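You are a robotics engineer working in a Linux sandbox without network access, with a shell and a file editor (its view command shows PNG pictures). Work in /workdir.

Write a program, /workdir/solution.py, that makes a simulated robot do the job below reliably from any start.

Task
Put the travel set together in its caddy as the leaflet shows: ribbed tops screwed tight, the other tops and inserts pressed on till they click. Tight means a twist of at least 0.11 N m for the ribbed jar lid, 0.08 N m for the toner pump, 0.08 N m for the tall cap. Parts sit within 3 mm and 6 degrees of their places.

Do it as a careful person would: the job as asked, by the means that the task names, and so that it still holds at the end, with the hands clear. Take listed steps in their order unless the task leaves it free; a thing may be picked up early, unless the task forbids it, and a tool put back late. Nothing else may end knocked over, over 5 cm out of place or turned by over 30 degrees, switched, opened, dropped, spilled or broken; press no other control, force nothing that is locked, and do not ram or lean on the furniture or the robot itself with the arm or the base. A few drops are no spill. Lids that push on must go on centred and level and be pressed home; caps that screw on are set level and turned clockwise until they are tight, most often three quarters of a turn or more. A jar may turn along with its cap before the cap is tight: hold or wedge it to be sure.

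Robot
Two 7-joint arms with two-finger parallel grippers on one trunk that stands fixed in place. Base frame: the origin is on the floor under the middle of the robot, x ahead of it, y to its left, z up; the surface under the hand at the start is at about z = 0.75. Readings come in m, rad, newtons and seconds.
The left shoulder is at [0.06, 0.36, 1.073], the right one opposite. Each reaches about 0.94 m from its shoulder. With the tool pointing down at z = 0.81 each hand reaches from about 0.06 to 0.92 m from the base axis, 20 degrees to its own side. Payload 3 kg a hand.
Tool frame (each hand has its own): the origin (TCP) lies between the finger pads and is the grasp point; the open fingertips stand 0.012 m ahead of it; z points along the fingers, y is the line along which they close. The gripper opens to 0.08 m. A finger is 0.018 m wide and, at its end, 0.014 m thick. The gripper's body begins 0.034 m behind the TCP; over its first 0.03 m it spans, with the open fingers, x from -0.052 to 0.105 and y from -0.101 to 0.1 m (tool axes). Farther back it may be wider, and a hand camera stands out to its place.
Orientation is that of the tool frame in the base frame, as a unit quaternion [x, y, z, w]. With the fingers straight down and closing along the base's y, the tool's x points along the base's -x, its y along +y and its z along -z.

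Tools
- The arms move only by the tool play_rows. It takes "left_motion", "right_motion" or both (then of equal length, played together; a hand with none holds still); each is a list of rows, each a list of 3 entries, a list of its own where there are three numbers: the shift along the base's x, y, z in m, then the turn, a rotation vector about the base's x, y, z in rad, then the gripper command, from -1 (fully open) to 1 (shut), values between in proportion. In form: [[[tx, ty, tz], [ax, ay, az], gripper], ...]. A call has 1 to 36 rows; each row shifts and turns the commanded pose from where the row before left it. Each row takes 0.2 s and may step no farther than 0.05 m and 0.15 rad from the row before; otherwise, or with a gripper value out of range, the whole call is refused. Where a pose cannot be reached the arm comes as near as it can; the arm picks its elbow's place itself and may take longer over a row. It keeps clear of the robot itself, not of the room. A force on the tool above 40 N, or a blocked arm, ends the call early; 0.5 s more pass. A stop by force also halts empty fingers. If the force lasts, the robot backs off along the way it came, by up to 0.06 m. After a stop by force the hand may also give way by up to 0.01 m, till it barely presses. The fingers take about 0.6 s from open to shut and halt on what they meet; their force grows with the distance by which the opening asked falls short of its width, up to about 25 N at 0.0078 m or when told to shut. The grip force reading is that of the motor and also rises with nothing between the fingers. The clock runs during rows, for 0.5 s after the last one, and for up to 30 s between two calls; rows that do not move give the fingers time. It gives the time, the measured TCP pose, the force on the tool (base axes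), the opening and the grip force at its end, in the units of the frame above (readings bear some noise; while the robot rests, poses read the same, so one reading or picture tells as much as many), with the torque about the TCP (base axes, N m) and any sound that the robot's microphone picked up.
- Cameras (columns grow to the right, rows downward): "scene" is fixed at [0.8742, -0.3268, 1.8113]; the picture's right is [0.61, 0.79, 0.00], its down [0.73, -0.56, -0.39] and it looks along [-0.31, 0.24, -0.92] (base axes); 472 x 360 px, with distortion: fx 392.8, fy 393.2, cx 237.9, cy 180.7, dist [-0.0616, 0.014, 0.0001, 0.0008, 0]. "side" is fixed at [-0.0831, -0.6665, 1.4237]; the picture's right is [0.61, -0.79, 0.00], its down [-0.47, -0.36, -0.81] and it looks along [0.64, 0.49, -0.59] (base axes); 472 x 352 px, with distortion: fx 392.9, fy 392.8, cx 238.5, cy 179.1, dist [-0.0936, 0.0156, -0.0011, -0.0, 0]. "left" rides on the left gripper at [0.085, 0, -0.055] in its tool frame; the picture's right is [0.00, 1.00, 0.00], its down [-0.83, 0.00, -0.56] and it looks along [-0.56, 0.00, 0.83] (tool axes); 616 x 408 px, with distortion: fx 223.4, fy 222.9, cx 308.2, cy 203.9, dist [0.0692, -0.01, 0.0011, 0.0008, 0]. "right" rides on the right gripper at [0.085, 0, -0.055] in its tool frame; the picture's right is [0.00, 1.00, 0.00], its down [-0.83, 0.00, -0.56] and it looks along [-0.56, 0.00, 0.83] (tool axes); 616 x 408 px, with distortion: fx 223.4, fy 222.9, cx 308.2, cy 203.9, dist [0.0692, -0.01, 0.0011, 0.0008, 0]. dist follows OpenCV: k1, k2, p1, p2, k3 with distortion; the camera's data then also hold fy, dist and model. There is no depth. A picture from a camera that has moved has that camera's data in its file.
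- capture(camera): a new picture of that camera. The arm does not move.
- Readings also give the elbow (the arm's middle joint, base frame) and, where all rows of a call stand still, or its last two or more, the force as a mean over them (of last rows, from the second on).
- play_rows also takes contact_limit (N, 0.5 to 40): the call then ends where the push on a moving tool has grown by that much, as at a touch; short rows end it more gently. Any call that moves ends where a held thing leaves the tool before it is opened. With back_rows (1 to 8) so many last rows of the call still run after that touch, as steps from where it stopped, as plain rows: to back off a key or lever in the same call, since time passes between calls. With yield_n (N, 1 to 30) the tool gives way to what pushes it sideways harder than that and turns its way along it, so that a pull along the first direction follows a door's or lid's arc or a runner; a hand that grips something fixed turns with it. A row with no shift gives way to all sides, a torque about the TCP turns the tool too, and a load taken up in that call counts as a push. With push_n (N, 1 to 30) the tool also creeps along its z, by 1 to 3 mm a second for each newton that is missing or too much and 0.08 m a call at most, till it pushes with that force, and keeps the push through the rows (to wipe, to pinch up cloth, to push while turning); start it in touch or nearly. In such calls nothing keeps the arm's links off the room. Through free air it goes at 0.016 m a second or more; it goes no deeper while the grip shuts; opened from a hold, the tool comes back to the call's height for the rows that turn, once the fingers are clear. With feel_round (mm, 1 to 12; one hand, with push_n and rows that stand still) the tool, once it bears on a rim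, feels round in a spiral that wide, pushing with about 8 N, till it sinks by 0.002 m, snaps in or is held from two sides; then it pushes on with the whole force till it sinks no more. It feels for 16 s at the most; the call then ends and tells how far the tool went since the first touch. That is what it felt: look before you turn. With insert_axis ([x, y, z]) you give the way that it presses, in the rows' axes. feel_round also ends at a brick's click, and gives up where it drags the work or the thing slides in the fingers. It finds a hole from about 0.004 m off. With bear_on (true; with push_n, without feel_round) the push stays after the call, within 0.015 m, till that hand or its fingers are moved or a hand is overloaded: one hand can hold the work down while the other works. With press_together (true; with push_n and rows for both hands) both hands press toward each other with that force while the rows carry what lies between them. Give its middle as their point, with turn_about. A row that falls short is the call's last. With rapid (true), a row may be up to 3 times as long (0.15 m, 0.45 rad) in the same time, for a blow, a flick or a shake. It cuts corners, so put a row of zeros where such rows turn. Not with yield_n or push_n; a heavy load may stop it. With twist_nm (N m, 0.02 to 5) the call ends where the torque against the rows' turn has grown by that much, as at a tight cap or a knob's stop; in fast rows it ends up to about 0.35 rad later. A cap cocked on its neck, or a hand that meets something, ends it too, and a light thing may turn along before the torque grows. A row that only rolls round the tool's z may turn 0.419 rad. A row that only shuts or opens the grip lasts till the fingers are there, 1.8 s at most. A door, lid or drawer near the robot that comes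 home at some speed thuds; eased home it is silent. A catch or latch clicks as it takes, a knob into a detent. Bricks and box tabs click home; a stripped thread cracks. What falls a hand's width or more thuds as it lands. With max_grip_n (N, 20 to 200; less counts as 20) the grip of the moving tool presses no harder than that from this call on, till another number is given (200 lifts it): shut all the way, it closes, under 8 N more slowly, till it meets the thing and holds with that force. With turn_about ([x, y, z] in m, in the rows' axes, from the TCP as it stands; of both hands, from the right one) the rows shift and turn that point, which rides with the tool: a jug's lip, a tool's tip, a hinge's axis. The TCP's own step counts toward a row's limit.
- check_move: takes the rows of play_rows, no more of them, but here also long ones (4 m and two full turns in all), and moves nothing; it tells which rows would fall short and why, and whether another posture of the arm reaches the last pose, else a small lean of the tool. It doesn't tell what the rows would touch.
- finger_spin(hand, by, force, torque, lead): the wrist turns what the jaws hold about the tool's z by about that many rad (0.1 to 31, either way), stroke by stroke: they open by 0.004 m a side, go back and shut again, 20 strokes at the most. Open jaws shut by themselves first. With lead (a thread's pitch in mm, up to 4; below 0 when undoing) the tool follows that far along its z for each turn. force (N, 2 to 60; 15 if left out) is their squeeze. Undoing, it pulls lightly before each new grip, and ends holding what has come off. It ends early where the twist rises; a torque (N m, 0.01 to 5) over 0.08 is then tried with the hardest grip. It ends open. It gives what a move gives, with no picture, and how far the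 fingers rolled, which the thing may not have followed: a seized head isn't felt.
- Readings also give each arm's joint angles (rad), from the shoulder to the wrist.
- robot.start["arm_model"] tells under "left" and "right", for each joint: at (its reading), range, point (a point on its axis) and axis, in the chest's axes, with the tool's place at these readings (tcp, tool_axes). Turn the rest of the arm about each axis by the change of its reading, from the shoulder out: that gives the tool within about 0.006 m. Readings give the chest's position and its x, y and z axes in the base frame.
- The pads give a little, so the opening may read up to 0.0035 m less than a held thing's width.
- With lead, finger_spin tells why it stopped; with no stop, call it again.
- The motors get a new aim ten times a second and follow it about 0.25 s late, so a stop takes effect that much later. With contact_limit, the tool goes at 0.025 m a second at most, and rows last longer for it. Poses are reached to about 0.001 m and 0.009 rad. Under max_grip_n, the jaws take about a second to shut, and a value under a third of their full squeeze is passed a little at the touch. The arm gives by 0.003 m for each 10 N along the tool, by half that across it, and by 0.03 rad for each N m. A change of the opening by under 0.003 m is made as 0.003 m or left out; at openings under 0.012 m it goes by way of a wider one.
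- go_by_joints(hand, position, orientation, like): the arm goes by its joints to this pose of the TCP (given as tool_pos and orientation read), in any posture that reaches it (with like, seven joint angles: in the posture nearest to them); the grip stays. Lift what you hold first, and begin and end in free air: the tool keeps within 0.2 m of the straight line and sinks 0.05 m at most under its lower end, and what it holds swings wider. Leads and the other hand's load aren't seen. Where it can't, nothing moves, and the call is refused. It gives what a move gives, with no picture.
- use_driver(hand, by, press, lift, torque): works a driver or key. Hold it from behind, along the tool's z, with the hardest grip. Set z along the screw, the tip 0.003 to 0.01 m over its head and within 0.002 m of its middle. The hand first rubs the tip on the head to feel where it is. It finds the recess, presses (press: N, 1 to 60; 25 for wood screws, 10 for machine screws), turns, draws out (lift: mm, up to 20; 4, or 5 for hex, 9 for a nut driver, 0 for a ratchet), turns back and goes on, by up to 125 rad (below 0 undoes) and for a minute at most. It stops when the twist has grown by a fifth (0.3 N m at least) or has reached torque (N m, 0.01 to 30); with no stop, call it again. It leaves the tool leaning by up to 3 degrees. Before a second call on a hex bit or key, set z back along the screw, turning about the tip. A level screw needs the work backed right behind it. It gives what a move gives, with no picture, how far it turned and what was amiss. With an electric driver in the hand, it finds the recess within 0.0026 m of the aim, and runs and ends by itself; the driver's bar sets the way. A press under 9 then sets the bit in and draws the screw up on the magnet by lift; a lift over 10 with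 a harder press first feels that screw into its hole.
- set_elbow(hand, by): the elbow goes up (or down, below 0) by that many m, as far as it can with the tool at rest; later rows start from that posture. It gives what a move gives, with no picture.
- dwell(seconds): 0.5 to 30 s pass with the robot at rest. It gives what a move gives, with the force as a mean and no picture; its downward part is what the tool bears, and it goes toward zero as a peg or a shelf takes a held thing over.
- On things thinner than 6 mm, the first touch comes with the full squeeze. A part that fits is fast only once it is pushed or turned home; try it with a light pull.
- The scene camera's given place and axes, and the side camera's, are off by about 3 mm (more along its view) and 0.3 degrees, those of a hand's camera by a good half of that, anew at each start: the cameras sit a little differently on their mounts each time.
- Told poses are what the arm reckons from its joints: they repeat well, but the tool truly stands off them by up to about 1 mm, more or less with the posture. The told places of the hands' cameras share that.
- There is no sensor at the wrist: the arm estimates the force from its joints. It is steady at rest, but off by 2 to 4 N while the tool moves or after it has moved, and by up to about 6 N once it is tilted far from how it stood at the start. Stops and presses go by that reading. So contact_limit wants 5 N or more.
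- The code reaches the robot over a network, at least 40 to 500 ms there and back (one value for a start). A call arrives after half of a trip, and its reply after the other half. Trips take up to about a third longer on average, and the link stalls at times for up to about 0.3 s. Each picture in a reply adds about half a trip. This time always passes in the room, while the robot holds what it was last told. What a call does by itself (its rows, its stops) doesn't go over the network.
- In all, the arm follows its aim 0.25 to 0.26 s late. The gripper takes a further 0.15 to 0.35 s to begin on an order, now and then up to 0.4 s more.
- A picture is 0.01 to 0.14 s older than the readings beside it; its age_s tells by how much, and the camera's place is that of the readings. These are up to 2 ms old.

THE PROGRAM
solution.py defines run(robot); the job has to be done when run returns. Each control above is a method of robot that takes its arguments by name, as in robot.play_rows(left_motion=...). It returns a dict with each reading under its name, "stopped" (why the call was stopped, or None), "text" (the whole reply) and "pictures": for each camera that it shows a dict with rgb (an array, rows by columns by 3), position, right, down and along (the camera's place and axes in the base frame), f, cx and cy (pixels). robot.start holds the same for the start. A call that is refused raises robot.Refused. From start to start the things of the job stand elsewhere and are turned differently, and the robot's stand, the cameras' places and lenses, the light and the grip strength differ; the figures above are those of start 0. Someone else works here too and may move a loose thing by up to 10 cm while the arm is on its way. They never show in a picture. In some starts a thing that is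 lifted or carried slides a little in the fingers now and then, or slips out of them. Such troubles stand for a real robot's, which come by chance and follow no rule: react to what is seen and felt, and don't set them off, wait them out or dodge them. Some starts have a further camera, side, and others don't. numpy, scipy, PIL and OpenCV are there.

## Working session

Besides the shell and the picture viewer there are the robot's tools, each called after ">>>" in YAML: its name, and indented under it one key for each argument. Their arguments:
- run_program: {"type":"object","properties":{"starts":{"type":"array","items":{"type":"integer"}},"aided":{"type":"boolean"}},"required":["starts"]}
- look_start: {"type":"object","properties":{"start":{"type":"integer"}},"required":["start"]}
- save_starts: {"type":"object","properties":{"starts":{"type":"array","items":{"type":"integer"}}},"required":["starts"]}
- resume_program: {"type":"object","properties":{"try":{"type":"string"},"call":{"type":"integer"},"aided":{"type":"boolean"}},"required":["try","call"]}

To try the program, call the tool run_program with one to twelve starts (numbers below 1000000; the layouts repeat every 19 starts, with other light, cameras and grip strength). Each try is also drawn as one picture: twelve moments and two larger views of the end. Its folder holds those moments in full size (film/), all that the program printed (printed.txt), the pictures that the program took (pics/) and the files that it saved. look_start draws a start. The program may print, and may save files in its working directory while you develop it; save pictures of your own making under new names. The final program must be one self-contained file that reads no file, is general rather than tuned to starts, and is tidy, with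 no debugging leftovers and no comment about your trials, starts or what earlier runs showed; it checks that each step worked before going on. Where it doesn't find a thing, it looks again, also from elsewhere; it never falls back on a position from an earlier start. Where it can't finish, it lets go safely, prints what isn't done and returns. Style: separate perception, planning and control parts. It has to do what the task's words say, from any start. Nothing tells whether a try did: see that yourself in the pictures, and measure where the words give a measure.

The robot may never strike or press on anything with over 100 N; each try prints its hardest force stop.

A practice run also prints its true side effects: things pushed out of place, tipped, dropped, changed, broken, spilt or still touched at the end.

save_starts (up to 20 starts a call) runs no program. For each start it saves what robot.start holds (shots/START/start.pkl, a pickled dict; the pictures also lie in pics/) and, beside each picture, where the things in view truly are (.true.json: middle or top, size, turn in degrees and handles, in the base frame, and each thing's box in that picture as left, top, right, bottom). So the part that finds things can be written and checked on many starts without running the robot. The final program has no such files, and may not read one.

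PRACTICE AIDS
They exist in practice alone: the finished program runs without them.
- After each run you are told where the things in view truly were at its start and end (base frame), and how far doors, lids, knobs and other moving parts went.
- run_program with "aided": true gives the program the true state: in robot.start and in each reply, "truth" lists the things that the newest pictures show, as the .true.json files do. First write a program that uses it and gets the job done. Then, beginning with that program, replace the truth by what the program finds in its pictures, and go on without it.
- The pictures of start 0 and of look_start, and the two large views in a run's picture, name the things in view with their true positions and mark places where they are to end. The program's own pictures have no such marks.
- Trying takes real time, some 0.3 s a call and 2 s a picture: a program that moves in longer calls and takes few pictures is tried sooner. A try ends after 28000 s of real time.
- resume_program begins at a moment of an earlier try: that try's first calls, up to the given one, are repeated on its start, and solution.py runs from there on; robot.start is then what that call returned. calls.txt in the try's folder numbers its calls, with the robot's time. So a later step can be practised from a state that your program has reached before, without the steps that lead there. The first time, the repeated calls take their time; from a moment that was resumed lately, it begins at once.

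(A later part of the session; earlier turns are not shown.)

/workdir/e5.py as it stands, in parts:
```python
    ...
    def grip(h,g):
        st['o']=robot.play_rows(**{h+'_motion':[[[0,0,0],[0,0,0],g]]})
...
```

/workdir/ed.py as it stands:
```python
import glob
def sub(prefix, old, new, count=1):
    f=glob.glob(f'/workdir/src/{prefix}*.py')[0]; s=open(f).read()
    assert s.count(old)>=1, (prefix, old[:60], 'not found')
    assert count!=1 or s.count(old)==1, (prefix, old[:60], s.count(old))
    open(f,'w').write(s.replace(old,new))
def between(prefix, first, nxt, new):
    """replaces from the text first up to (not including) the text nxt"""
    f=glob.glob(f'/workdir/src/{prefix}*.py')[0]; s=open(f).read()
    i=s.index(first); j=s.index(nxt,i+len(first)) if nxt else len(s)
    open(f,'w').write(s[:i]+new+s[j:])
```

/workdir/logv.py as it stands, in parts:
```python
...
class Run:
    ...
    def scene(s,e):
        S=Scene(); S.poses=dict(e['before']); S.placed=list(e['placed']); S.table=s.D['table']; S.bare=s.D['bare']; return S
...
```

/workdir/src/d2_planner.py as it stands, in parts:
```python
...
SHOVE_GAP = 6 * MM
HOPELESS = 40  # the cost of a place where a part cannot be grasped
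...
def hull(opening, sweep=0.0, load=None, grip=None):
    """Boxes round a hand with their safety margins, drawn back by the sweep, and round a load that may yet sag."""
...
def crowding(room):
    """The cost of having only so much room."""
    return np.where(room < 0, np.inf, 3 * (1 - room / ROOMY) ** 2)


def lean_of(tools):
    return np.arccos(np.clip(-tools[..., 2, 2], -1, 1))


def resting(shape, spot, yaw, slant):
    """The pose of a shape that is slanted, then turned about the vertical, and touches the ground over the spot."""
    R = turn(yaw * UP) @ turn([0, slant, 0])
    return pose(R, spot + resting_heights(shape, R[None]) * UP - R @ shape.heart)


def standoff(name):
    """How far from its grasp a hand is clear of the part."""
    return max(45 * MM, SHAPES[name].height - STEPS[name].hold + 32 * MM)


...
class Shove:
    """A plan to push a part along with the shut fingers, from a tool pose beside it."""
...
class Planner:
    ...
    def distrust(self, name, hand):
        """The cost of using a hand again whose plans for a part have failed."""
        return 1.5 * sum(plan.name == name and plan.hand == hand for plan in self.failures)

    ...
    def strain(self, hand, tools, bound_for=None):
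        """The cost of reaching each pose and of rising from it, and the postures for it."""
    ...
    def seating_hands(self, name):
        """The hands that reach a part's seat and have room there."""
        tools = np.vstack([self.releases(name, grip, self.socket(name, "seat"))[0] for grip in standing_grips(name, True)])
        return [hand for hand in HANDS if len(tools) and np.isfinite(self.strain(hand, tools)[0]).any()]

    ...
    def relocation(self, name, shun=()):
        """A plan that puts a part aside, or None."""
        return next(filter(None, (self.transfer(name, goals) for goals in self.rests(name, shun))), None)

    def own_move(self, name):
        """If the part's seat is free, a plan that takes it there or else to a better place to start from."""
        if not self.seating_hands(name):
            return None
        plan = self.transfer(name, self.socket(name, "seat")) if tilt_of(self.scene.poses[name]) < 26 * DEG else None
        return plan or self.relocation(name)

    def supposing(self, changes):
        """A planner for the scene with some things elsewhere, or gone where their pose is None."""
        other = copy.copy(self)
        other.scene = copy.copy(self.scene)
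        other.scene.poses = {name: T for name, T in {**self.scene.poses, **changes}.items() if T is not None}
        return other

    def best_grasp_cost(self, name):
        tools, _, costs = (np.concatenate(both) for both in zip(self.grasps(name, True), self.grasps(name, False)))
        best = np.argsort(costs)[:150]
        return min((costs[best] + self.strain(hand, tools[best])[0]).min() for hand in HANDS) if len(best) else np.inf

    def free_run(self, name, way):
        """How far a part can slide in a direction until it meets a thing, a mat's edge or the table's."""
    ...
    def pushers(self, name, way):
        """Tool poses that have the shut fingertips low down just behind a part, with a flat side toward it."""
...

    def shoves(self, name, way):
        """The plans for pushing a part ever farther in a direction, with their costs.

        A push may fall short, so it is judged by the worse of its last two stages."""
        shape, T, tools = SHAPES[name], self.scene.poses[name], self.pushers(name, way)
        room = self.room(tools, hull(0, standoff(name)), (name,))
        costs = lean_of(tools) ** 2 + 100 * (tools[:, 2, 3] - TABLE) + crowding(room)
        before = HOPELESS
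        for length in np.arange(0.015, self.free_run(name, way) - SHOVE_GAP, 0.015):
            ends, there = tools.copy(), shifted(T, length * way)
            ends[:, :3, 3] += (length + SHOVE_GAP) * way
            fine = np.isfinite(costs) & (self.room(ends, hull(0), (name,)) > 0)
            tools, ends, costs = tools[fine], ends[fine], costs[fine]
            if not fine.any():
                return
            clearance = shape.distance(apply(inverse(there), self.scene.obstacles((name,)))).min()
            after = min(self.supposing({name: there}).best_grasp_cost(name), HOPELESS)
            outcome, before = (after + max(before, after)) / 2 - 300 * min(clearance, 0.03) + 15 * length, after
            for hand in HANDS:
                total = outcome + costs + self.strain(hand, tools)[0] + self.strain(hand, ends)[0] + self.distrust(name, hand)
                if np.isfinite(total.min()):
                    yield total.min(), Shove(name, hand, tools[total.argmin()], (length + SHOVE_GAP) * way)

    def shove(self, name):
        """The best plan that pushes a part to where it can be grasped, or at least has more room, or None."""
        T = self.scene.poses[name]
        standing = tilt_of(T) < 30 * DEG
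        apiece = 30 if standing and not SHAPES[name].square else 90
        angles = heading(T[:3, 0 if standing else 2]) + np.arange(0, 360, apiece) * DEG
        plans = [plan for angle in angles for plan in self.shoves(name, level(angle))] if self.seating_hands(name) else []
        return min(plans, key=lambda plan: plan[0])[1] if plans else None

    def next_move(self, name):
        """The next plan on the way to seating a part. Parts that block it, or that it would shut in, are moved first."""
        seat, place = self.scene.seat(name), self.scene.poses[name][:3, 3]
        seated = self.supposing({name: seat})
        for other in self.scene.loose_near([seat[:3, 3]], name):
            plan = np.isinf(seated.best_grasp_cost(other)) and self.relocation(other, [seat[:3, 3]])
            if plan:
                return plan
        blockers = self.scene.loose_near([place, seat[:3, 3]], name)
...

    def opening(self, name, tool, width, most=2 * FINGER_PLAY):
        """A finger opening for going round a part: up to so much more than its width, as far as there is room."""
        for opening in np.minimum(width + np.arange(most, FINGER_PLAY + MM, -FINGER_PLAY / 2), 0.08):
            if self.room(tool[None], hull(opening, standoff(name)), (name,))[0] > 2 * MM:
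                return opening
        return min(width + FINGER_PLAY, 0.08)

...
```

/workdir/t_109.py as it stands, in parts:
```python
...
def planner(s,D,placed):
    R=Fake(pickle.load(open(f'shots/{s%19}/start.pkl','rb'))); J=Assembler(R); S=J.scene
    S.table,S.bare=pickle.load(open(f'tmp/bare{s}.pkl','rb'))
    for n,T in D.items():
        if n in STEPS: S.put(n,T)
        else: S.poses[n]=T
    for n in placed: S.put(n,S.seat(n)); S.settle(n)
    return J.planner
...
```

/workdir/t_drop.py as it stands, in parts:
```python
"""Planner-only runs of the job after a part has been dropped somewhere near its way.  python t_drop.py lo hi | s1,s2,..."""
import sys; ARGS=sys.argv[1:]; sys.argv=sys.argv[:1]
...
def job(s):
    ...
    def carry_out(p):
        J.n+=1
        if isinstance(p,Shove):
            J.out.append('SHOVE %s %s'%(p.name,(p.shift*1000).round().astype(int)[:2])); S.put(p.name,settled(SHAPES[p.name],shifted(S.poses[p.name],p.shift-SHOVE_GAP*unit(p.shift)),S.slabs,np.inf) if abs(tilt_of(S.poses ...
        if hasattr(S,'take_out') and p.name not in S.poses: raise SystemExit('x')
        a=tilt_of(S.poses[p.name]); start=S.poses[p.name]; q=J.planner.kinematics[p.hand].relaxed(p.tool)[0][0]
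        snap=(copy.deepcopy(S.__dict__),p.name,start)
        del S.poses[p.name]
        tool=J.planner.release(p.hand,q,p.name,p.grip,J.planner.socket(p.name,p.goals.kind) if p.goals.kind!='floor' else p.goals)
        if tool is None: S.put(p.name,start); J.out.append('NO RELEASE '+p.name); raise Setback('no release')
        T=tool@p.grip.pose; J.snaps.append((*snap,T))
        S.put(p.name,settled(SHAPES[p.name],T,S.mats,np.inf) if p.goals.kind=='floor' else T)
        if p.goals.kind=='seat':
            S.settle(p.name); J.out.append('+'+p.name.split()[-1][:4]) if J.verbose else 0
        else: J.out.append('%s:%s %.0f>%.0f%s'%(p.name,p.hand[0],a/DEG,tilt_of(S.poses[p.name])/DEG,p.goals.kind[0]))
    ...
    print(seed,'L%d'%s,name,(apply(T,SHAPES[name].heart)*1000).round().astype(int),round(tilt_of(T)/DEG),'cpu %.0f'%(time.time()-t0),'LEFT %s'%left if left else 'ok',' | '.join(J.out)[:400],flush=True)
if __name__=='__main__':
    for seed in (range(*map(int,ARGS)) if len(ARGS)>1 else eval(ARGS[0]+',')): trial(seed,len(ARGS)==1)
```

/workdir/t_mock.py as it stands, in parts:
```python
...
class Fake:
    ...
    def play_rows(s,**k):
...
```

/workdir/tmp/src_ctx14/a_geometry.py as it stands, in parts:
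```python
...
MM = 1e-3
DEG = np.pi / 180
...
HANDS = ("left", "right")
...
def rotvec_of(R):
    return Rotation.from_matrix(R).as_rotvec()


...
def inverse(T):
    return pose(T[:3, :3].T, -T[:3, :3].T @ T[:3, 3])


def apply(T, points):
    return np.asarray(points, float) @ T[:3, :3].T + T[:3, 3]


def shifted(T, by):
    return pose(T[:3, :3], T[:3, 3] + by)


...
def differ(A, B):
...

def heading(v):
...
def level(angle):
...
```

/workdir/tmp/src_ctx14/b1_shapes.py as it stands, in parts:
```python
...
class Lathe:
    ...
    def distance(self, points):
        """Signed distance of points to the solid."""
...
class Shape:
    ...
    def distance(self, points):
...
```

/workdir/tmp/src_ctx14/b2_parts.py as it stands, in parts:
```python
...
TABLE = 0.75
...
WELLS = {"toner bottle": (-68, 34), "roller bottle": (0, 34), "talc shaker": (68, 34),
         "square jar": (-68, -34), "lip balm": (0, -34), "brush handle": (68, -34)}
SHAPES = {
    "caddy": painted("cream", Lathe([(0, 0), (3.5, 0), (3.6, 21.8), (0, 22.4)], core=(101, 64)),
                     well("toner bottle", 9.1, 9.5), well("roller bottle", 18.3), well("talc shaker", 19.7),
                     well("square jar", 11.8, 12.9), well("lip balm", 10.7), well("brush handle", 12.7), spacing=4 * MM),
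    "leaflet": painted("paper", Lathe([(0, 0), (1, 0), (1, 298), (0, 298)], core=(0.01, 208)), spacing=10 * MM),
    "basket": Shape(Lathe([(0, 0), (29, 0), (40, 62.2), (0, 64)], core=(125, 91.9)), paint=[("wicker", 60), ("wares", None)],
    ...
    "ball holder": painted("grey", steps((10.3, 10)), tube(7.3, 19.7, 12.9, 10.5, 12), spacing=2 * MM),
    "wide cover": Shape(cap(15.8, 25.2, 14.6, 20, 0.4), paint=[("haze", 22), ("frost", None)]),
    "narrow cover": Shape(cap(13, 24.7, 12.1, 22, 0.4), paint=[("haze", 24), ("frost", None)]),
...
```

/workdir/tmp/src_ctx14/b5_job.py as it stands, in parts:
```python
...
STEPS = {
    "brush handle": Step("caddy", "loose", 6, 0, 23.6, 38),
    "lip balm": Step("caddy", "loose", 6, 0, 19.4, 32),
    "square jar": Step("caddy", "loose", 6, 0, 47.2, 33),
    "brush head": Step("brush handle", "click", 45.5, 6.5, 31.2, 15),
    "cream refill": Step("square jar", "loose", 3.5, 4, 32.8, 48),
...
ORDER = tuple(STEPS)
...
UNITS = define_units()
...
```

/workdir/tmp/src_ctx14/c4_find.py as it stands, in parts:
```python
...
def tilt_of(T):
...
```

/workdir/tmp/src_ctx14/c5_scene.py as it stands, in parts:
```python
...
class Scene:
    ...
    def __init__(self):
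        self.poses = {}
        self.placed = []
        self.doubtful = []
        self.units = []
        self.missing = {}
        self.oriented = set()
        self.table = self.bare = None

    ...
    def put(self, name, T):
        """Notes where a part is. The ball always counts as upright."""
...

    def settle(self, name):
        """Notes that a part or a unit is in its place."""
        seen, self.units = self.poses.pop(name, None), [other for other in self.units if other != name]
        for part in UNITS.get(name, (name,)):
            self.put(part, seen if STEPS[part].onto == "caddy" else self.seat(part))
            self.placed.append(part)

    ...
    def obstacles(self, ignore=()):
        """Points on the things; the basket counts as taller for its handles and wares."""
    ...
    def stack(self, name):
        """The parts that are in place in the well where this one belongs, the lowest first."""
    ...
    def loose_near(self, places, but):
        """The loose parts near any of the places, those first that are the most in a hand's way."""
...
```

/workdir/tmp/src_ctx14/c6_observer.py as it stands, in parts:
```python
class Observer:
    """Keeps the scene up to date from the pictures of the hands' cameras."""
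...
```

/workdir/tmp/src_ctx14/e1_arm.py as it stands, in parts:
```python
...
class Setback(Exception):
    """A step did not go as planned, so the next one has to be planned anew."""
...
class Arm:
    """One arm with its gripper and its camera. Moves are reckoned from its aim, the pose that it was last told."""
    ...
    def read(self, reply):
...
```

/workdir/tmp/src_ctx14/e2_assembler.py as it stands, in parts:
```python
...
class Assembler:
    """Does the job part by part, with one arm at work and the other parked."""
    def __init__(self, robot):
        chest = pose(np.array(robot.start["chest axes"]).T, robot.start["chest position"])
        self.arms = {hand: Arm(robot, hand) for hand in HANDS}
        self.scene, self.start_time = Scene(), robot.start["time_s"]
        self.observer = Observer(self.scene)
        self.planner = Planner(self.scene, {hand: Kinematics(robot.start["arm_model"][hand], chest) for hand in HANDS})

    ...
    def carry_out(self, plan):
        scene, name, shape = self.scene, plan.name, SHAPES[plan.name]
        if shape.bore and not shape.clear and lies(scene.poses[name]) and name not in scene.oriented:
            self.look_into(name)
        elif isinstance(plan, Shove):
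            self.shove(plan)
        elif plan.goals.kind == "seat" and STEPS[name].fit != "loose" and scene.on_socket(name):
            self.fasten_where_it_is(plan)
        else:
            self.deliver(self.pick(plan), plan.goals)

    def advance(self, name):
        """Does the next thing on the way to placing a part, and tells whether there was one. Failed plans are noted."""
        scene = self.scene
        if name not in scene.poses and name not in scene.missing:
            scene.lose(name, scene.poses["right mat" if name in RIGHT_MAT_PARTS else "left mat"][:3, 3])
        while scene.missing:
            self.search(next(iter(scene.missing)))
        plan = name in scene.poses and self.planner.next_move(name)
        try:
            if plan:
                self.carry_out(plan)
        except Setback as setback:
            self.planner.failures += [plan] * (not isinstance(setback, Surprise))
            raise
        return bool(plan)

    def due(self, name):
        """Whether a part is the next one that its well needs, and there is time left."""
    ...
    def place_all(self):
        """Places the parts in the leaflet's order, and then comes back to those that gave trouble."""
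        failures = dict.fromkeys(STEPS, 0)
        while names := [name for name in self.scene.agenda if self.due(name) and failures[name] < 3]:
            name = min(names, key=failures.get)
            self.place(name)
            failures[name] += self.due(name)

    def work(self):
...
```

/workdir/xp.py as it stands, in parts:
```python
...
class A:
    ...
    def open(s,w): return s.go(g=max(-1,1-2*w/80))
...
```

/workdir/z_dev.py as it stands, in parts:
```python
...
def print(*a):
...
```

```bash
cd /workdir && python - <<'E'
from ed import *
sub('c5','''        self.units = []
        self.missing = {}''','''        self.units = []
        self.lifted_out = []
        self.missing = {}''')
sub('c5','''    def settle(self, name):''','''    def liftable(self):
        """The units and single parts in the wells that hold together for sure and have not been lifted out before."""
        names = {**{(name,): name for name in ORDER}, **{parts: name for name, parts in UNITS.items()}}
        stacks = (self.stack(name) for name in self.placed if name in WELLS and name not in self.lifted_out)
        return [names[stack] for stack in stacks if stack in names and set(stack).isdisjoint(self.doubtful)]

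    def loosen(self, name):
        """Counts a unit or a single part that stands in its well as loose again."""
        parts = UNITS.get(name, (name,))
        self.poses = {**{other: T for other, T in self.poses.items() if other not in parts}, name: self.poses[parts[0]]}
        self.placed = [part for part in self.placed if part not in parts]
        self.units, self.lifted_out = self.units + [name] * (name in UNITS), [*self.lifted_out, *parts]

    def settle(self, name):''')
between('d2','''    def shoves(self, name, way):''','''    def opening(self''','''    def shoves(self, name, way):
        """The plans for pushing a part ever farther in a direction, with their costs and that of a grasp after them.

        A push may fall short, so it is judged by the worse of its last two stages."""
        shape, T, tools = SHAPES[name], self.scene.poses[name], self.pushers(name, way)
        room = self.room(tools, hull(0, standoff(name)), (name,))
        costs = lean_of(tools) ** 2 + 100 * (tools[:, 2, 3] - TABLE) + crowding(room)
        before = HOPELESS
        for length in np.arange(0.015, self.free_run(name, way) - SHOVE_GAP, 0.015):
            ends, there = tools.copy(), shifted(T, length * way)
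            ends[:, :3, 3] += (length + SHOVE_GAP) * way
            fine = np.isfinite(costs) & (self.room(ends, hull(0), (name,)) > 0)
            tools, ends, costs = tools[fine], ends[fine], costs[fine]
            if not fine.any() or before < 1 and length > 0.05:
                return
            clearance = shape.distance(apply(inverse(there), self.scene.obstacles((name,)))).min()
            after = min(self.supposing({name: there}).best_grasp_cost(name), HOPELESS)
            outcome, before = (after + max(before, after)) / 2 - 300 * min(clearance, 0.03) + 15 * length, after
            for hand in HANDS:
                total = outcome + costs + self.strain(hand, tools)[0] + self.strain(hand, ends)[0] + self.distrust(name, hand)
                if np.isfinite(total.min()):
                    yield total.min(), after, Shove(name, hand, tools[total.argmin()], (length + SHOVE_GAP) * way)

    def shove(self, name, blindly=False):
        """The best plan that pushes a part to where it can be grasped, or blindly to where it has more room, or None.

        It is pushed square to its own sides if that will do, and else along those of the caddy or the basket."""
        T, poses = self.scene.poses[name], self.scene.poses
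        standing = tilt_of(T) < 30 * DEG
        apiece = 30 if standing and not SHAPES[name].square else 90
        own = heading(T[:3, 0 if standing else 2]) + np.arange(0, 360, apiece) * DEG
        for angles in (own, *(heading(poses[thing][:3, 0]) + np.arange(0, 360, 45) * DEG for thing in ("caddy", "basket"))):
            plans = [(cost, plan) for angle in angles for cost, after, plan in self.shoves(name, level(angle))
                     if blindly or after < HOPELESS]
            if plans:
                return min(plans, key=lambda plan: plan[0])[1]
        return None

    def clearing(self, name, means, places):
        """A plan that moves a part by the first of the means that can. Parts that are in the way of that go aside first."""
        blockers = self.scene.loose_near(places, name)
        for way, count in itertools.product(means, range(len(blockers) + 1)):
            plan = way(self.supposing(dict.fromkeys(blockers[:count])))
            if plan and count:
                plan = next(filter(None, (self.relocation(other, places) for other in reversed(blockers[:count]))), None)
            if plan:
                return plan
        return None

    def way_out(self, name, shun=()):
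        """A plan toward getting a part out of a tight spot and away from the points to shun, or None."""
        means = (lambda planner: planner.relocation(name, shun), lambda planner: planner.shove(name))
        return self.clearing(name, means, [self.scene.poses[name][:3, 3], *shun])

    def last_resort(self, name, again):
        """A plan that lifts what hems a part in out of the caddy; if the part is tried again, also a blind shove."""
        loosened = self.supposing({})
        for unit in self.scene.liftable():
            loosened.scene.loosen(unit)
        return loosened.way_out(name) or again and self.shove(name, blindly=True)

    def next_move(self, name, again):
        """The next plan on the way to seating a part. Parts that block it, or that it would shut in, are moved first."""
        seat, place = self.scene.seat(name), self.scene.poses[name][:3, 3]
        for other in self.scene.loose_near([seat[:3, 3]], name):
            seated = self.supposing({**dict.fromkeys(set(self.scene.loose) - {other}), name: seat})
            plan = np.isinf(seated.best_grasp_cost(other)) and self.way_out(other, [seat[:3, 3]])
            if plan:
                return plan
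        means = (lambda planner: planner.own_move(name), lambda planner: planner.seating_hands(name) and planner.shove(name))
        return self.clearing(name, means, [place, seat[:3, 3]]) or self.seating_hands(name) and self.last_resort(name, again)

''')
sub('e2','''        self.observer = Observer(self.scene)
''','''        self.observer, self.setbacks, self.failed_goes = Observer(self.scene), [], []
''')
sub('e2','''        scene, name, shape = self.scene, plan.name, SHAPES[plan.name]
        if shape.bore''','''        scene, name, shape = self.scene, plan.name, SHAPES[plan.name]
        if name not in scene.loose:
            scene.loosen(name)
        if shape.bore''')
sub('e2','''self.planner.next_move(name)''','''self.planner.next_move(name, name in self.failed_goes)''')
sub('e2','''            self.planner.failures += [plan] * (not isinstance(setback, Surprise))
''','''            self.setbacks.append(plan.name)
            if not isinstance(setback, Surprise) or self.setbacks.count(plan.name) > 2:
                self.planner.failures.append(plan)
''')
sub('e2','''        failures = dict.fromkeys(STEPS, 0)
        while names := [name for name in self.scene.agenda if self.due(name) and failures[name] < 3]:
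            name = min(names, key=failures.get)
            self.place(name)
            failures[name] += self.due(name)
''','''        self.failed_goes = []
        while names := [name for name in self.scene.agenda if self.due(name) and self.failed_goes.count(name) < 3]:
            name = min(names, key=self.failed_goes.count)
            self.place(name)
            self.failed_goes += [name] * self.due(name)
''')
s=open('t_drop.py').read()
s=s.replace("        if hasattr(S,'take_out') and p.name not in S.poses: raise SystemExit('x')\n","        if p.name not in S.loose: S.loosen(p.name)\n")
open('t_drop.py','w').write(s)
E
export OMP_NUM_THREADS=1 OPENBLAS_NUM_THREADS=1; (timeout 570 python t_drop.py 53,78,95,129,156,208 > tmp/d3 2>&1 & timeout 570 python t_drop.py 267,323,349,354,390 > tmp/d4 2>&1; wait); cat tmp/d3 tmp/d4 | cut -c1-420
```

```text
53 L18 talc cap [ 692 -194  769] 90 cpu 47 ok talc shaker with the sifter:r 0>0f | SHOVE talc cap [26 25] | talc cap:r 90>90f | +sift | talc cap:r 90>0f | +cap | +ball | +butt | +cap | +cove
78 L3 roller ball [ 510 -127  782] 0 cpu 45 ok roller bottle with the ball holder:r 0>0f | +hold | lip balm with the balm cap:r 0>0f | toner bottle with the toner pump:r 0>0f | +ball | +cap | +pump | +butt | +cap | narrow cover:l 91>90f | narrow cover:r 90>0f | +cove
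267 L2 sifter [ 612 -226  766] 90 cpu 18 ok talc shaker:r 0>0f | sifter:r 90>90f | +shak | sifter:l 90>0f | +sift | +hold | toner pump:r 89>0s | +pump | +cap | +ball | +butt | +cap | +cove
323 L0 roller ball [709 -98 760] 0 cpu 8 ok toner bottle with the toner pump:r 0>0f | +ball | +pump | +butt | +cap | +cove
349 L10 talc cap [ 765 -139  769] 90 cpu 70 LEFT ['talc cap'] +ball | +butt | +cap | +cove
354 L15 talc cap [ 796 -338  769] 90 cpu 36 LEFT ['talc cap'] +ball | pump button:l 0>0f | +butt | +cap | narrow cover:l 15>0f | +cove
390 L13 ball holder [447  32 759] 180 cpu 27 ok SHOVE ball holder [  9 -19] | SHOVE ball holder [ -1 -36] | SHOVE ball holder [ -1 -36] | SHOVE ball holder [ -1 -36] | ball holder:r 180>90f | ball holder:l 90>0f | +hold
```

```bash
cd /workdir && python - <<'E'
from ed import *
between('d2','''    def clearing(self, name, means, places):''','''    def way_out(self''','''    def clearing(self, name, means, places):
        """A plan that moves a part by the first of the means that can. Parts that are in the way of that go aside first."""
        blockers = self.scene.loose_near(places, name)
        without = [self.supposing(dict.fromkeys(blockers[:count])) for count in range(len(blockers) + 1)]
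        for way in means:
            plan = way(self)
            if not plan and blockers and way(without[-1]):
                count = next((count for count in range(1, len(blockers)) if way(without[count])), len(blockers))
                in_turn = blockers[:count][::-1] + blockers[count:]
                plan = next(filter(None, (self.relocation(other, places) for other in in_turn)), None)
            if plan:
                return plan
        return None

''')
E
export OMP_NUM_THREADS=1 OPENBLAS_NUM_THREADS=1; (timeout 570 python t_drop.py 129,156,208,78,349 > tmp/d3 2>&1 & timeout 570 python t_drop.py 95 > tmp/d4 2>&1; wait); cat tmp/d3 tmp/d4 | cut -c1-520
```

```text
129 L18 sifter [ 531 -202  766] 90 cpu 18 ok SHOVE sifter [-81   2] | sifter:r 90>90f | sifter:r 90>0f | +sift
156 L5 narrow cover [585 -64 763] 90 cpu 14 ok SHOVE narrow cover [-92 -27] | narrow cover:r 90>90f | narrow cover:l 90>0f | +cove
208 L27 tall cap [ 594 -250  768] 0 cpu 17 ok talc shaker with the talc cap:r 0>0f | tall cap:r 0>0f | +cap | +cap | narrow cover:l 89>0f | +cove
78 L3 roller ball [ 510 -127  782] 0 cpu 53 ok roller bottle with the ball holder:r 0>0f | +hold | lip balm with the balm cap:r 0>0f | toner bottle with the toner pump:r 0>0f | +ball | +cap | +pump | +butt | +cap | narrow cover:l 91>90f | narrow cover:r 90>0f | +cove
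349 L10 talc cap [ 765 -139  769] 90 cpu 72 LEFT ['talc cap'] +ball | +butt | +cap | +cove
95 L0 talc shaker [ 678 -241  769] 90 cpu 502 ok +bott | +bott | +hold | toner pump:r 90>0s | +pump | +ball | +butt | +cap | +cove | SHOVE talc shaker [ 1 21] | SHOVE talc shaker [ 1 21] | SHOVE talc shaker [ 1 21] | SHOVE talc shaker [ 1 21] | SHOVE talc shaker [ 1 21] | toner bottle with the narrow cover:r 0>0f | roller bottle with the tall cap:r 0>0f | SHOVE talc shaker [  0 -81] | talc shaker:r 90>90f | talc shaker:r 90>0f | +shak | +cap | +
```

```bash
cd /workdir && cat > t_x.py <<'E'
exec(open('t_drop.py').read().split("if __name__")[0])
for stuck in (0,1):
    J=job(14); J.verbose=True; S=J.scene; t0=time.time()
    S.poses['basket']=shifted(S.poses['basket'],[-0.002,0,0])
    for n in ORDER[:5]: J.place(n)
    if stuck:
        S.put('wide cover',resting(SHAPES['wide cover'],np.array([0.600,-0.250,0.75]),30*DEG,np.pi/2))
        co=J.carry_out
        def carry(p):
            if p.name=='wide cover' and 'narrow cover' not in S.placed: J.out.append('x'); raise Setback('x')
            co(p)
        J.carry_out=carry
    J.place_all(); print(S.agenda,round(time.time()-t0),' | '.join(J.out))
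E
export OMP_NUM_THREADS=1 OPENBLAS_NUM_THREADS=1; python t_x.py > tmp/d3 2>&1 & python t_mock.py 0 2 3 4 5 7 9 10 11 12 13 14 15 16 17 18 20 25 27 > tmp/o1 2>&1; wait; cat tmp/d3 tmp/o1 | cut -c1-600
```

```text
Still running in the background as job /tmp/bash_jobs.1000/0ede1b9d418e (pid 13761).
```

```bash
cd /workdir && cat > z_drop.py <<'E'


# ---- development only: lets go of some parts on the way, to practise the recovery ----
_pick, _play = Assembler.pick, Arm.play
DROP = dict(rng=None, rows=None, done=[])
def _pick_d(self, plan):
    if DROP['rng'] is None: DROP['rng'] = np.random.default_rng([SALT, int(abs(self.scene.poses['caddy'][0, 3]) * 1e6)])
    rng = DROP['rng']
    DROP['rows'] = int(rng.integers(2, 22)) if rng.random() < CHANCE and DROP['done'].count(plan.name) < 1 else None
    return _pick(self, plan)
def _play_d(self, poses, **options):
    if self.load and not options and DROP['rows'] is not None and differ(poses[0], poses[-1]):
        if len(poses) - 1 > DROP['rows']:
            k, name, DROP['rows'] = DROP['rows'], self.load, None
            DROP['done'].append(name); poses = poses[:k + 4]; wide = min(self.grip.width + 6 * MM, 0.08)
            rows = [[(B[:3, 3] - A[:3, 3]).tolist(), rotvec_of(B[:3, :3] @ A[:3, :3].T).tolist(), 1 - (wide if i >= k else 0) / 0.04]
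                    for i, (A, B) in enumerate(itertools.pairwise(poses))][:33]
            self.read(self.robot.play_rows(**{f"{self.hand}_motion": rows + [[[0, 0, 0], [0, 0, 0], 1 - wide / 0.04]] * 3}))
            self.aim, self.trail = self.tool, poses
            return _play(self, [self.aim] * 3)
        DROP['rows'] -= len(poses) - 1
    if options: DROP['rows'] = DROP['rows'] if 'max_grip_n' in options else (None if self.load else DROP['rows'])
    return _play(self, poses, **options)
Assembler.pick, Arm.play = _pick_d, _play_d
E
sleep 120; cat /tmp/bash_jobs.1000/0ede1b9d418e/stdout; cat tmp/d3 tmp/o1 | cut -c1-500
```

```text
[] 17 SHOVE roller ball [-66   0] | +hand | +balm | +jar | +head | +refi | +cove | +cap | +lid | +shak | +bott | +bott | +sift | ball holder:l 15>0f | +hold | toner pump:l 88>0s | +pump | +cap | +ball | +butt | +cap | +cove
['wide cover', 'roller ball', 'tall cap'] 537 SHOVE roller ball [-66   0] | +hand | +balm | +jar | +head | +refi | sifter:r 0>0f | talc cap:r 0>0f | brush handle with the brush head:r 0>0f | +head | lip balm:r 0>0f | sifter:r 0>0f | +balm | +cap | +lid | +shak | ball holder:l 15>0f | +bott | +bott | +sift | +hold | toner pump:l 88>0s | +pump | +cap | talc shaker with the talc cap:r 0>0f | roller bottle with the ball holder:r 0>0f | +cap | +hold | +butt | +cove | SHOVE wide cover [21  0]
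0 cpu 24 t 893 pics 113 jumps 8   balm cap:l 87>0f w20 5cm | toner pump:r 90>0s w27 16cm | slow toner pump 100 | THE TRAVEL SET IS COMPLETE.
2 cpu 16 t 815 pics 108 jumps 3   slow jar lid 91 | toner pump:r 89>0s w27 6cm | slow toner pump 99 | THE TRAVEL SET IS COMPLETE.
3 cpu 25 t 929 pics 114 jumps 10   slow jar lid 94 | toner pump:r 90>0s w27 3cm | slow toner pump 100 | narrow cover:l 91>90f w26 14cm | narrow cover:r 90>0f w26 2cm | THE TRAVEL SET IS COMPLETE.
4 cpu 40 t 961 pics 120 jumps 6   brush handle:r 91>90f w54 9cm | brush handle:r 90>0f w23 14cm | toner bottle:l 71>0f w35 9cm | toner pump:l 90>90f w3 13cm | toner pump:l 90>0s w27 9cm | slow toner pump 93 | THE TRAVEL SET IS COMPLETE.
5 cpu 80 t 960 pics 120 jumps 7   wide cover:r 63>90f w32 16cm | wide cover:r 90>0f w32 6cm | balm cap:l 0>0f w20 9cm | slow jar lid 90 | toner pump:l 87>90f w3 23cm | toner pump:l 90>0s w27 16cm | slow toner pump 92 | THE TRAVEL SET IS COMPLETE.
7 cpu 29 t 964 pics 114 jumps 5   slow jar lid 124 | toner pump:l 89>90f w3 31cm | toner pump:r 90>0s w27 21cm | slow toner pump 99 | talc cap:r 0>0f w37 9cm | THE TRAVEL SET IS COMPLETE.
9 cpu 55 t 979 pics 120 jumps 10   slow jar lid 90 | roller bottle:l 89>90f w34 11cm | roller bottle:r 90>0f w34 4cm | sifter:r 0>0f w32 7cm | toner pump:l 89>90f w27 24cm | toner pump:l 90>0s w27 23cm | slow toner pump 92 | THE TRAVEL SET IS COMPLETE.
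10 cpu 19 t 862 pics 111 jumps 5   toner pump:l 90>90f w27 6cm | toner pump:r 90>0s w27 12cm | slow toner pump 98 | THE TRAVEL SET IS COMPLETE.
11 cpu 52 t 942 pics 116 jumps 7   brush handle:r 50>0f w23 34cm | balm cap:l 87>0f w20 8cm | slow jar lid 90 | toner pump:l 90>0s w27 5cm | THE TRAVEL SET IS COMPLETE.
12 cpu 22 t 918 pics 114 jumps 7   tight balm cap 0.5 | roller bottle:l 68>0f w34 15cm | tight roller bottle 0.7 | toner pump:l 84>90f w27 21cm | toner pump:l 90>0s w27 22cm | slow toner pump 94 | THE TRAVEL SET IS COMPLETE.
13 cpu 27 t 946 pics 123 jumps 11   brush handle:r 90>90f w54 34cm | brush handle:r 90>0f w23 11cm | brush head:r 0>0f w31 15cm | wide cover:r 0>0f w32 19cm | toner pump:l 91>90f w27 9cm | toner pump:l 90>0s w27 12cm | slow toner pump 90 | THE TRAVEL SET IS COMPLETE.
14 cpu 18 t 876 pics 114 jumps 5   roller ball:r 0>0f w20 23cm | tight roller ball 0.1 | ball holder:l 15>0f w26 4cm | toner pump:l 88>0s w27 26cm | slow toner pump 91 | THE TRAVEL SET IS COMPLETE.
15 cpu 26 t 907 pics 115 jumps 7   tight square jar 0.4 | slow jar lid 93 | toner pump:l 103>90f w27 14cm | toner pump:l 90>0n w27 39cm | pump button:l 0>0f w18 12cm | narrow cover:l 15>0f w26 16cm | THE TRAVEL SET IS COMPLETE.
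16 cpu 32 t 908 pics 113 jumps 5   balm cap:l 85>0f w20 5cm | slow jar lid 97 | toner pump:l 89>0s w27 13cm | slow toner pump 92 | THE TRAVEL SET IS COMPLETE.
17 cpu 34 t 979 pics 119 jumps 8   lip balm:r 90>90f w19 56cm | lip balm:r 90>0f w19 2cm | balm cap:l 87>0f w20 20cm | slow jar lid 92 | toner pump:r 89>0s w27 7cm | slow toner pump 102 | THE TRAVEL SET IS COMPLETE.
18 cpu 15 t 854 pics 108 jumps 3   slow jar lid 91 | toner pump:l 94>0s w27 5cm | slow toner pump 90 | THE TRAVEL SET IS COMPLETE.
20 cpu 18 t 884 pics 111 jumps 4   toner pump:l 89>90f w3 21cm | toner pump:l 90>0s w27 24cm | slow toner pump 93 | THE TRAVEL SET IS COMPLETE.
25 cpu 50 t 938 pics 117 jumps 6   toner bottle:l 0>0f w35 23cm | tight square jar 1.7 | talc shaker:r 58>0f w38 36cm | toner pump:l 90>0s w27 5cm | slow toner pump 91 | narrow cover:l 89>0f w26 15cm | THE TRAVEL SET IS COMPLETE.
27 cpu 30 t 944 pics 114 jumps 10   tight square jar 1.8 | slow jar lid 91 | toner pump:l 88>90f w27 28cm | toner pump:r 90>0s w27 23cm | slow toner pump 98 | narrow cover:l 89>0f w26 5cm | THE TRAVEL SET IS COMPLETE.
[] 17 SHOVE roller ball [-66   0] | +hand | +balm | +jar | +head | +refi | +cove | +cap | +lid | +shak | +bott | +bott | +sift | ball holder:l 15>0f | +hold | toner pump:l 88>0s | +pump | +cap | +ball | +butt | +cap | +cove
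['wide cover', 'roller ball', 'tall cap'] 537 SHOVE roller ball [-66   0] | +hand | +balm | +jar | +head | +refi | sifter:r 0>0f | talc cap:r 0>0f | brush handle with the brush head:r 0>0f | +head | lip balm:r 0>0f | sifter:r 0>0f | +balm | +cap | +lid | +shak | ball holder:l 15>0f | +bott | +bott | +sift | +hold | toner pump:l 88>0s | +pump | +cap | talc shaker with the talc cap:r 0>0f | roller bottle with the ball holder:r 0>0f | +cap | +hold | +butt | +cove | SHOVE wide cover [21  0]
0 cpu 24 t 893 pics 113 jumps 8   balm cap:l 87>0f w20 5cm | toner pump:r 90>0s w27 16cm | slow toner pump 100 | THE TRAVEL SET IS COMPLETE.
2 cpu 16 t 815 pics 108 jumps 3   slow jar lid 91 | toner pump:r 89>0s w27 6cm | slow toner pump 99 | THE TRAVEL SET IS COMPLETE.
3 cpu 25 t 929 pics 114 jumps 10   slow jar lid 94 | toner pump:r 90>0s w27 3cm | slow toner pump 100 | narrow cover:l 91>90f w26 14cm | narrow cover:r 90>0f w26 2cm | THE TRAVEL SET IS COMPLETE.
4 cpu 40 t 961 pics 120 jumps 6   brush handle:r 91>90f w54 9cm | brush handle:r 90>0f w23 14cm | toner bottle:l 71>0f w35 9cm | toner pump:l 90>90f w3 13cm | toner pump:l 90>0s w27 9cm | slow toner pump 93 | THE TRAVEL SET IS COMPLETE.
5 cpu 80 t 960 pics 120 jumps 7   wide cover:r 63>90f w32 16cm | wide cover:r 90>0f w32 6cm | balm cap:l 0>0f w20 9cm | slow jar lid 90 | toner pump:l 87>90f w3 23cm | toner pump:l 90>0s w27 16cm | slow toner pump 92 | THE TRAVEL SET IS COMPLETE.
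7 cpu 29 t 964 pics 114 jumps 5   slow jar lid 124 | toner pump:l 89>90f w3 31cm | toner pump:r 90>0s w27 21cm | slow toner pump 99 | talc cap:r 0>0f w37 9cm | THE TRAVEL SET IS COMPLETE.
9 cpu 55 t 979 pics 120 jumps 10   slow jar lid 90 | roller bottle:l 89>90f w34 11cm | roller bottle:r 90>0f w34 4cm | sifter:r 0>0f w32 7cm | toner pump:l 89>90f w27 24cm | toner pump:l 90>0s w27 23cm | slow toner pump 92 | THE TRAVEL SET IS COMPLETE.
10 cpu 19 t 862 pics 111 jumps 5   toner pump:l 90>90f w27 6cm | toner pump:r 90>0s w27 12cm | slow toner pump 98 | THE TRAVEL SET IS COMPLETE.
11 cpu 52 t 942 pics 116 jumps 7   brush handle:r 50>0f w23 34cm | balm cap:l 87>0f w20 8cm | slow jar lid 90 | toner pump:l 90>0s w27 5cm | THE TRAVEL SET IS COMPLETE.
12 cpu 22 t 918 pics 114 jumps 7   tight balm cap 0.5 | roller bottle:l 68>0f w34 15cm | tight roller bottle 0.7 | toner pump:l 84>90f w27 21cm | toner pump:l 90>0s w27 22cm | slow toner pump 94 | THE TRAVEL SET IS COMPLETE.
13 cpu 27 t 946 pics 123 jumps 11   brush handle:r 90>90f w54 34cm | brush handle:r 90>0f w23 11cm | brush head:r 0>0f w31 15cm | wide cover:r 0>0f w32 19cm | toner pump:l 91>90f w27 9cm | toner pump:l 90>0s w27 12cm | slow toner pump 90 | THE TRAVEL SET IS COMPLETE.
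14 cpu 18 t 876 pics 114 jumps 5   roller ball:r 0>0f w20 23cm | tight roller ball 0.1 | ball holder:l 15>0f w26 4cm | toner pump:l 88>0s w27 26cm | slow toner pump 91 | THE TRAVEL SET IS COMPLETE.
15 cpu 26 t 907 pics 115 jumps 7   tight square jar 0.4 | slow jar lid 93 | toner pump:l 103>90f w27 14cm | toner pump:l 90>0n w27 39cm | pump button:l 0>0f w18 12cm | narrow cover:l 15>0f w26 16cm | THE TRAVEL SET IS COMPLETE.
16 cpu 32 t 908 pics 113 jumps 5   balm cap:l 85>0f w20 5cm | slow jar lid 97 | toner pump:l 89>0s w27 13cm | slow toner pump 92 | THE TRAVEL SET IS COMPLETE.
17 cpu 34 t 979 pics 119 jumps 8   lip balm:r 90>90f w19 56cm | lip balm:r 90>0f w19 2cm | balm cap:l 87>0f w20 20cm | slow jar lid 92 | toner pump:r 89>0s w27 7cm | slow toner pump 102 | THE TRAVEL SET IS COMPLETE.
18 cpu 15 t 854 pics 108 jumps 3   slow jar lid 91 | toner pump:l 94>0s w27 5cm | slow toner pump 90 | THE TRAVEL SET IS COMPLETE.
20 cpu 18 t 884 pics 111 jumps 4   toner pump:l 89>90f w3 21cm | toner pump:l 90>0s w27 24cm | slow toner pump 93 | THE TRAVEL SET IS COMPLETE.
25 cpu 50 t 938 pics 117 jumps 6   toner bottle:l 0>0f w35 23cm | tight square jar 1.7 | talc shaker:r 58>0f w38 36cm | toner pump:l 90>0s w27 5cm | slow toner pump 91 | narrow cover:l 89>0f w26 15cm | THE TRAVEL SET IS COMPLETE.
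27 cpu 30 t 944 pics 114 jumps 10   tight square jar 1.8 | slow jar lid 91 | toner pump:l 88>90f w27 28cm | toner pump:r 90>0s w27 23cm | slow toner pump 98 | narrow cover:l 89>0f w26 5cm | THE TRAVEL SET IS COMPLETE.
```

```bash
cd /workdir && (cat src/*.py z_dev.py z_drop.py; echo "SALT, CHANCE = 1, 0.3") > solution.py && python -c "import ast;ast.parse(open('solution.py').read())" && cat summ.py | head -40
```

```text
from logv import *
def true_turn(R,e):
    n=e['args'][1]; b=STEPS[n].onto; later=[c['reply'] for c in R.log if c['op']=='call' and c.get('call',0)>e['call1'] and 'reply' in c and c['name']=='capture' and tru(c['reply'],n) and tru(c['reply'],b)]
    if not later or not tru(e,n) or not tru(e,b): return '?'
    d=(tru(e,n)['yaw']-tru(e,b)['yaw'])-(tru(later[-1],n)['yaw']-tru(later[-1],b)['yaw']); full=360*STEPS[n].turns
    return '%.0f z%.0f'%(full+(d-full+180)%360-180,1000*tru(later[-1],n)['centre'][2])
def summary(r):
    R=Run(r); out=[]
    for e in R.log:
        op,a,res=e['op'],e.get('args'),e.get('result')
        if op=='call':
            o=e.get('reply')
            if o is None: out.append('REFUSED '+e['name'])
            elif o.get('heard') not in (None,'','snap') : out.append('%d heard %s'%(e['call'],o['heard']))
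            elif o.get('stopped') and not any(k in e['k'] for k in ('contact_limit','twist_nm')): out.append('%d STOP %s'%(e['call'],o['stopped'][:70]))
        elif op=='print' and 'complete' not in a[0]: out.append('%s %s'%(e['call'],a[0] if 'CRASH' in a[0] else a[0][:90]))
        elif op=='feel_in' and (e['call1']-e['call']>2 or (res is not None and abs(res)>0.0018)): out.append('%d feel %s short %s x%d'%(e['call'],name,res and round(res*1000,1),e['call1']-e['call']))
        elif op=='next_move':
            if res: name=res[1]
            if res is None or res[6]!='seat' or res[1]!=a[0]: out.append('%d plan %s: %s'%(e['call'],a[0],res and '%s %s w%.0f'%(res[1] if res[1]!=a[0] else '',res[6],res[5]*1000)))
        elif op=='grip_seen' and differ(res,a[1]): out.append(line(e))
        elif op=='click_on' and (not res or e['call1']-e['call']>6): out.append('%d click %s %s x%d'%(e['call'],a[1],res,e['call1']-e['call']))
        elif op=='screw_on':
            t=-sum(x[1][2] for c in R.log if c['op']=='call' and e['call']<c.get('call',0)<=e['call1'] and 'push_n' in c['k'] for k,v in c['k'].items() if 'motion' in k for x in v)/DEG
            out.append('screw %s %s %.0f/%s'%(a[1].split()[1],bool(res),t,true_turn(R,e)))
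        elif op=='follow_socket' and not res: out.append('%d unseen socket %s'%(e['call'],a[0]))
        elif op in('search','put_aside'): out.append('%d %s %s'%(e['call'],op,a))
        elif op=='leave' and e['call1']-e['call']>4: out.append('%d CLING %s'%(e['call'],a[1]))
        elif op=='find_parts':
            l=line(e).split('find_parts')[1].strip()
            if l: out.append('%d found %s'%(e['call'],l))
        elif op in('confirm','measure_seated'):
            T,t=e['after'].get(a[0]),tru(e,a[0])
            if T is None or (t and np.abs(apply(T,SHAPES[a[0]].middle)-t['centre']).max()>0.0022): out.append(line(e))
    g=max(max(e['reply'].get(h+'_grasp_force',0) for h in HANDS) for e in R.log if 'reply' in e)
    print('==',r,'grip %.0f:'%g,' | '.join(out))
if __name__=='__main__':
    for a in sys.argv[1:]:
        for r in ([a] if '_' in a else ['%s_%s'%(a,d.split('start')[-1]) for d in sorted(glob.glob('runs/%03d_start*'%int(a)))]): summary(r)
```

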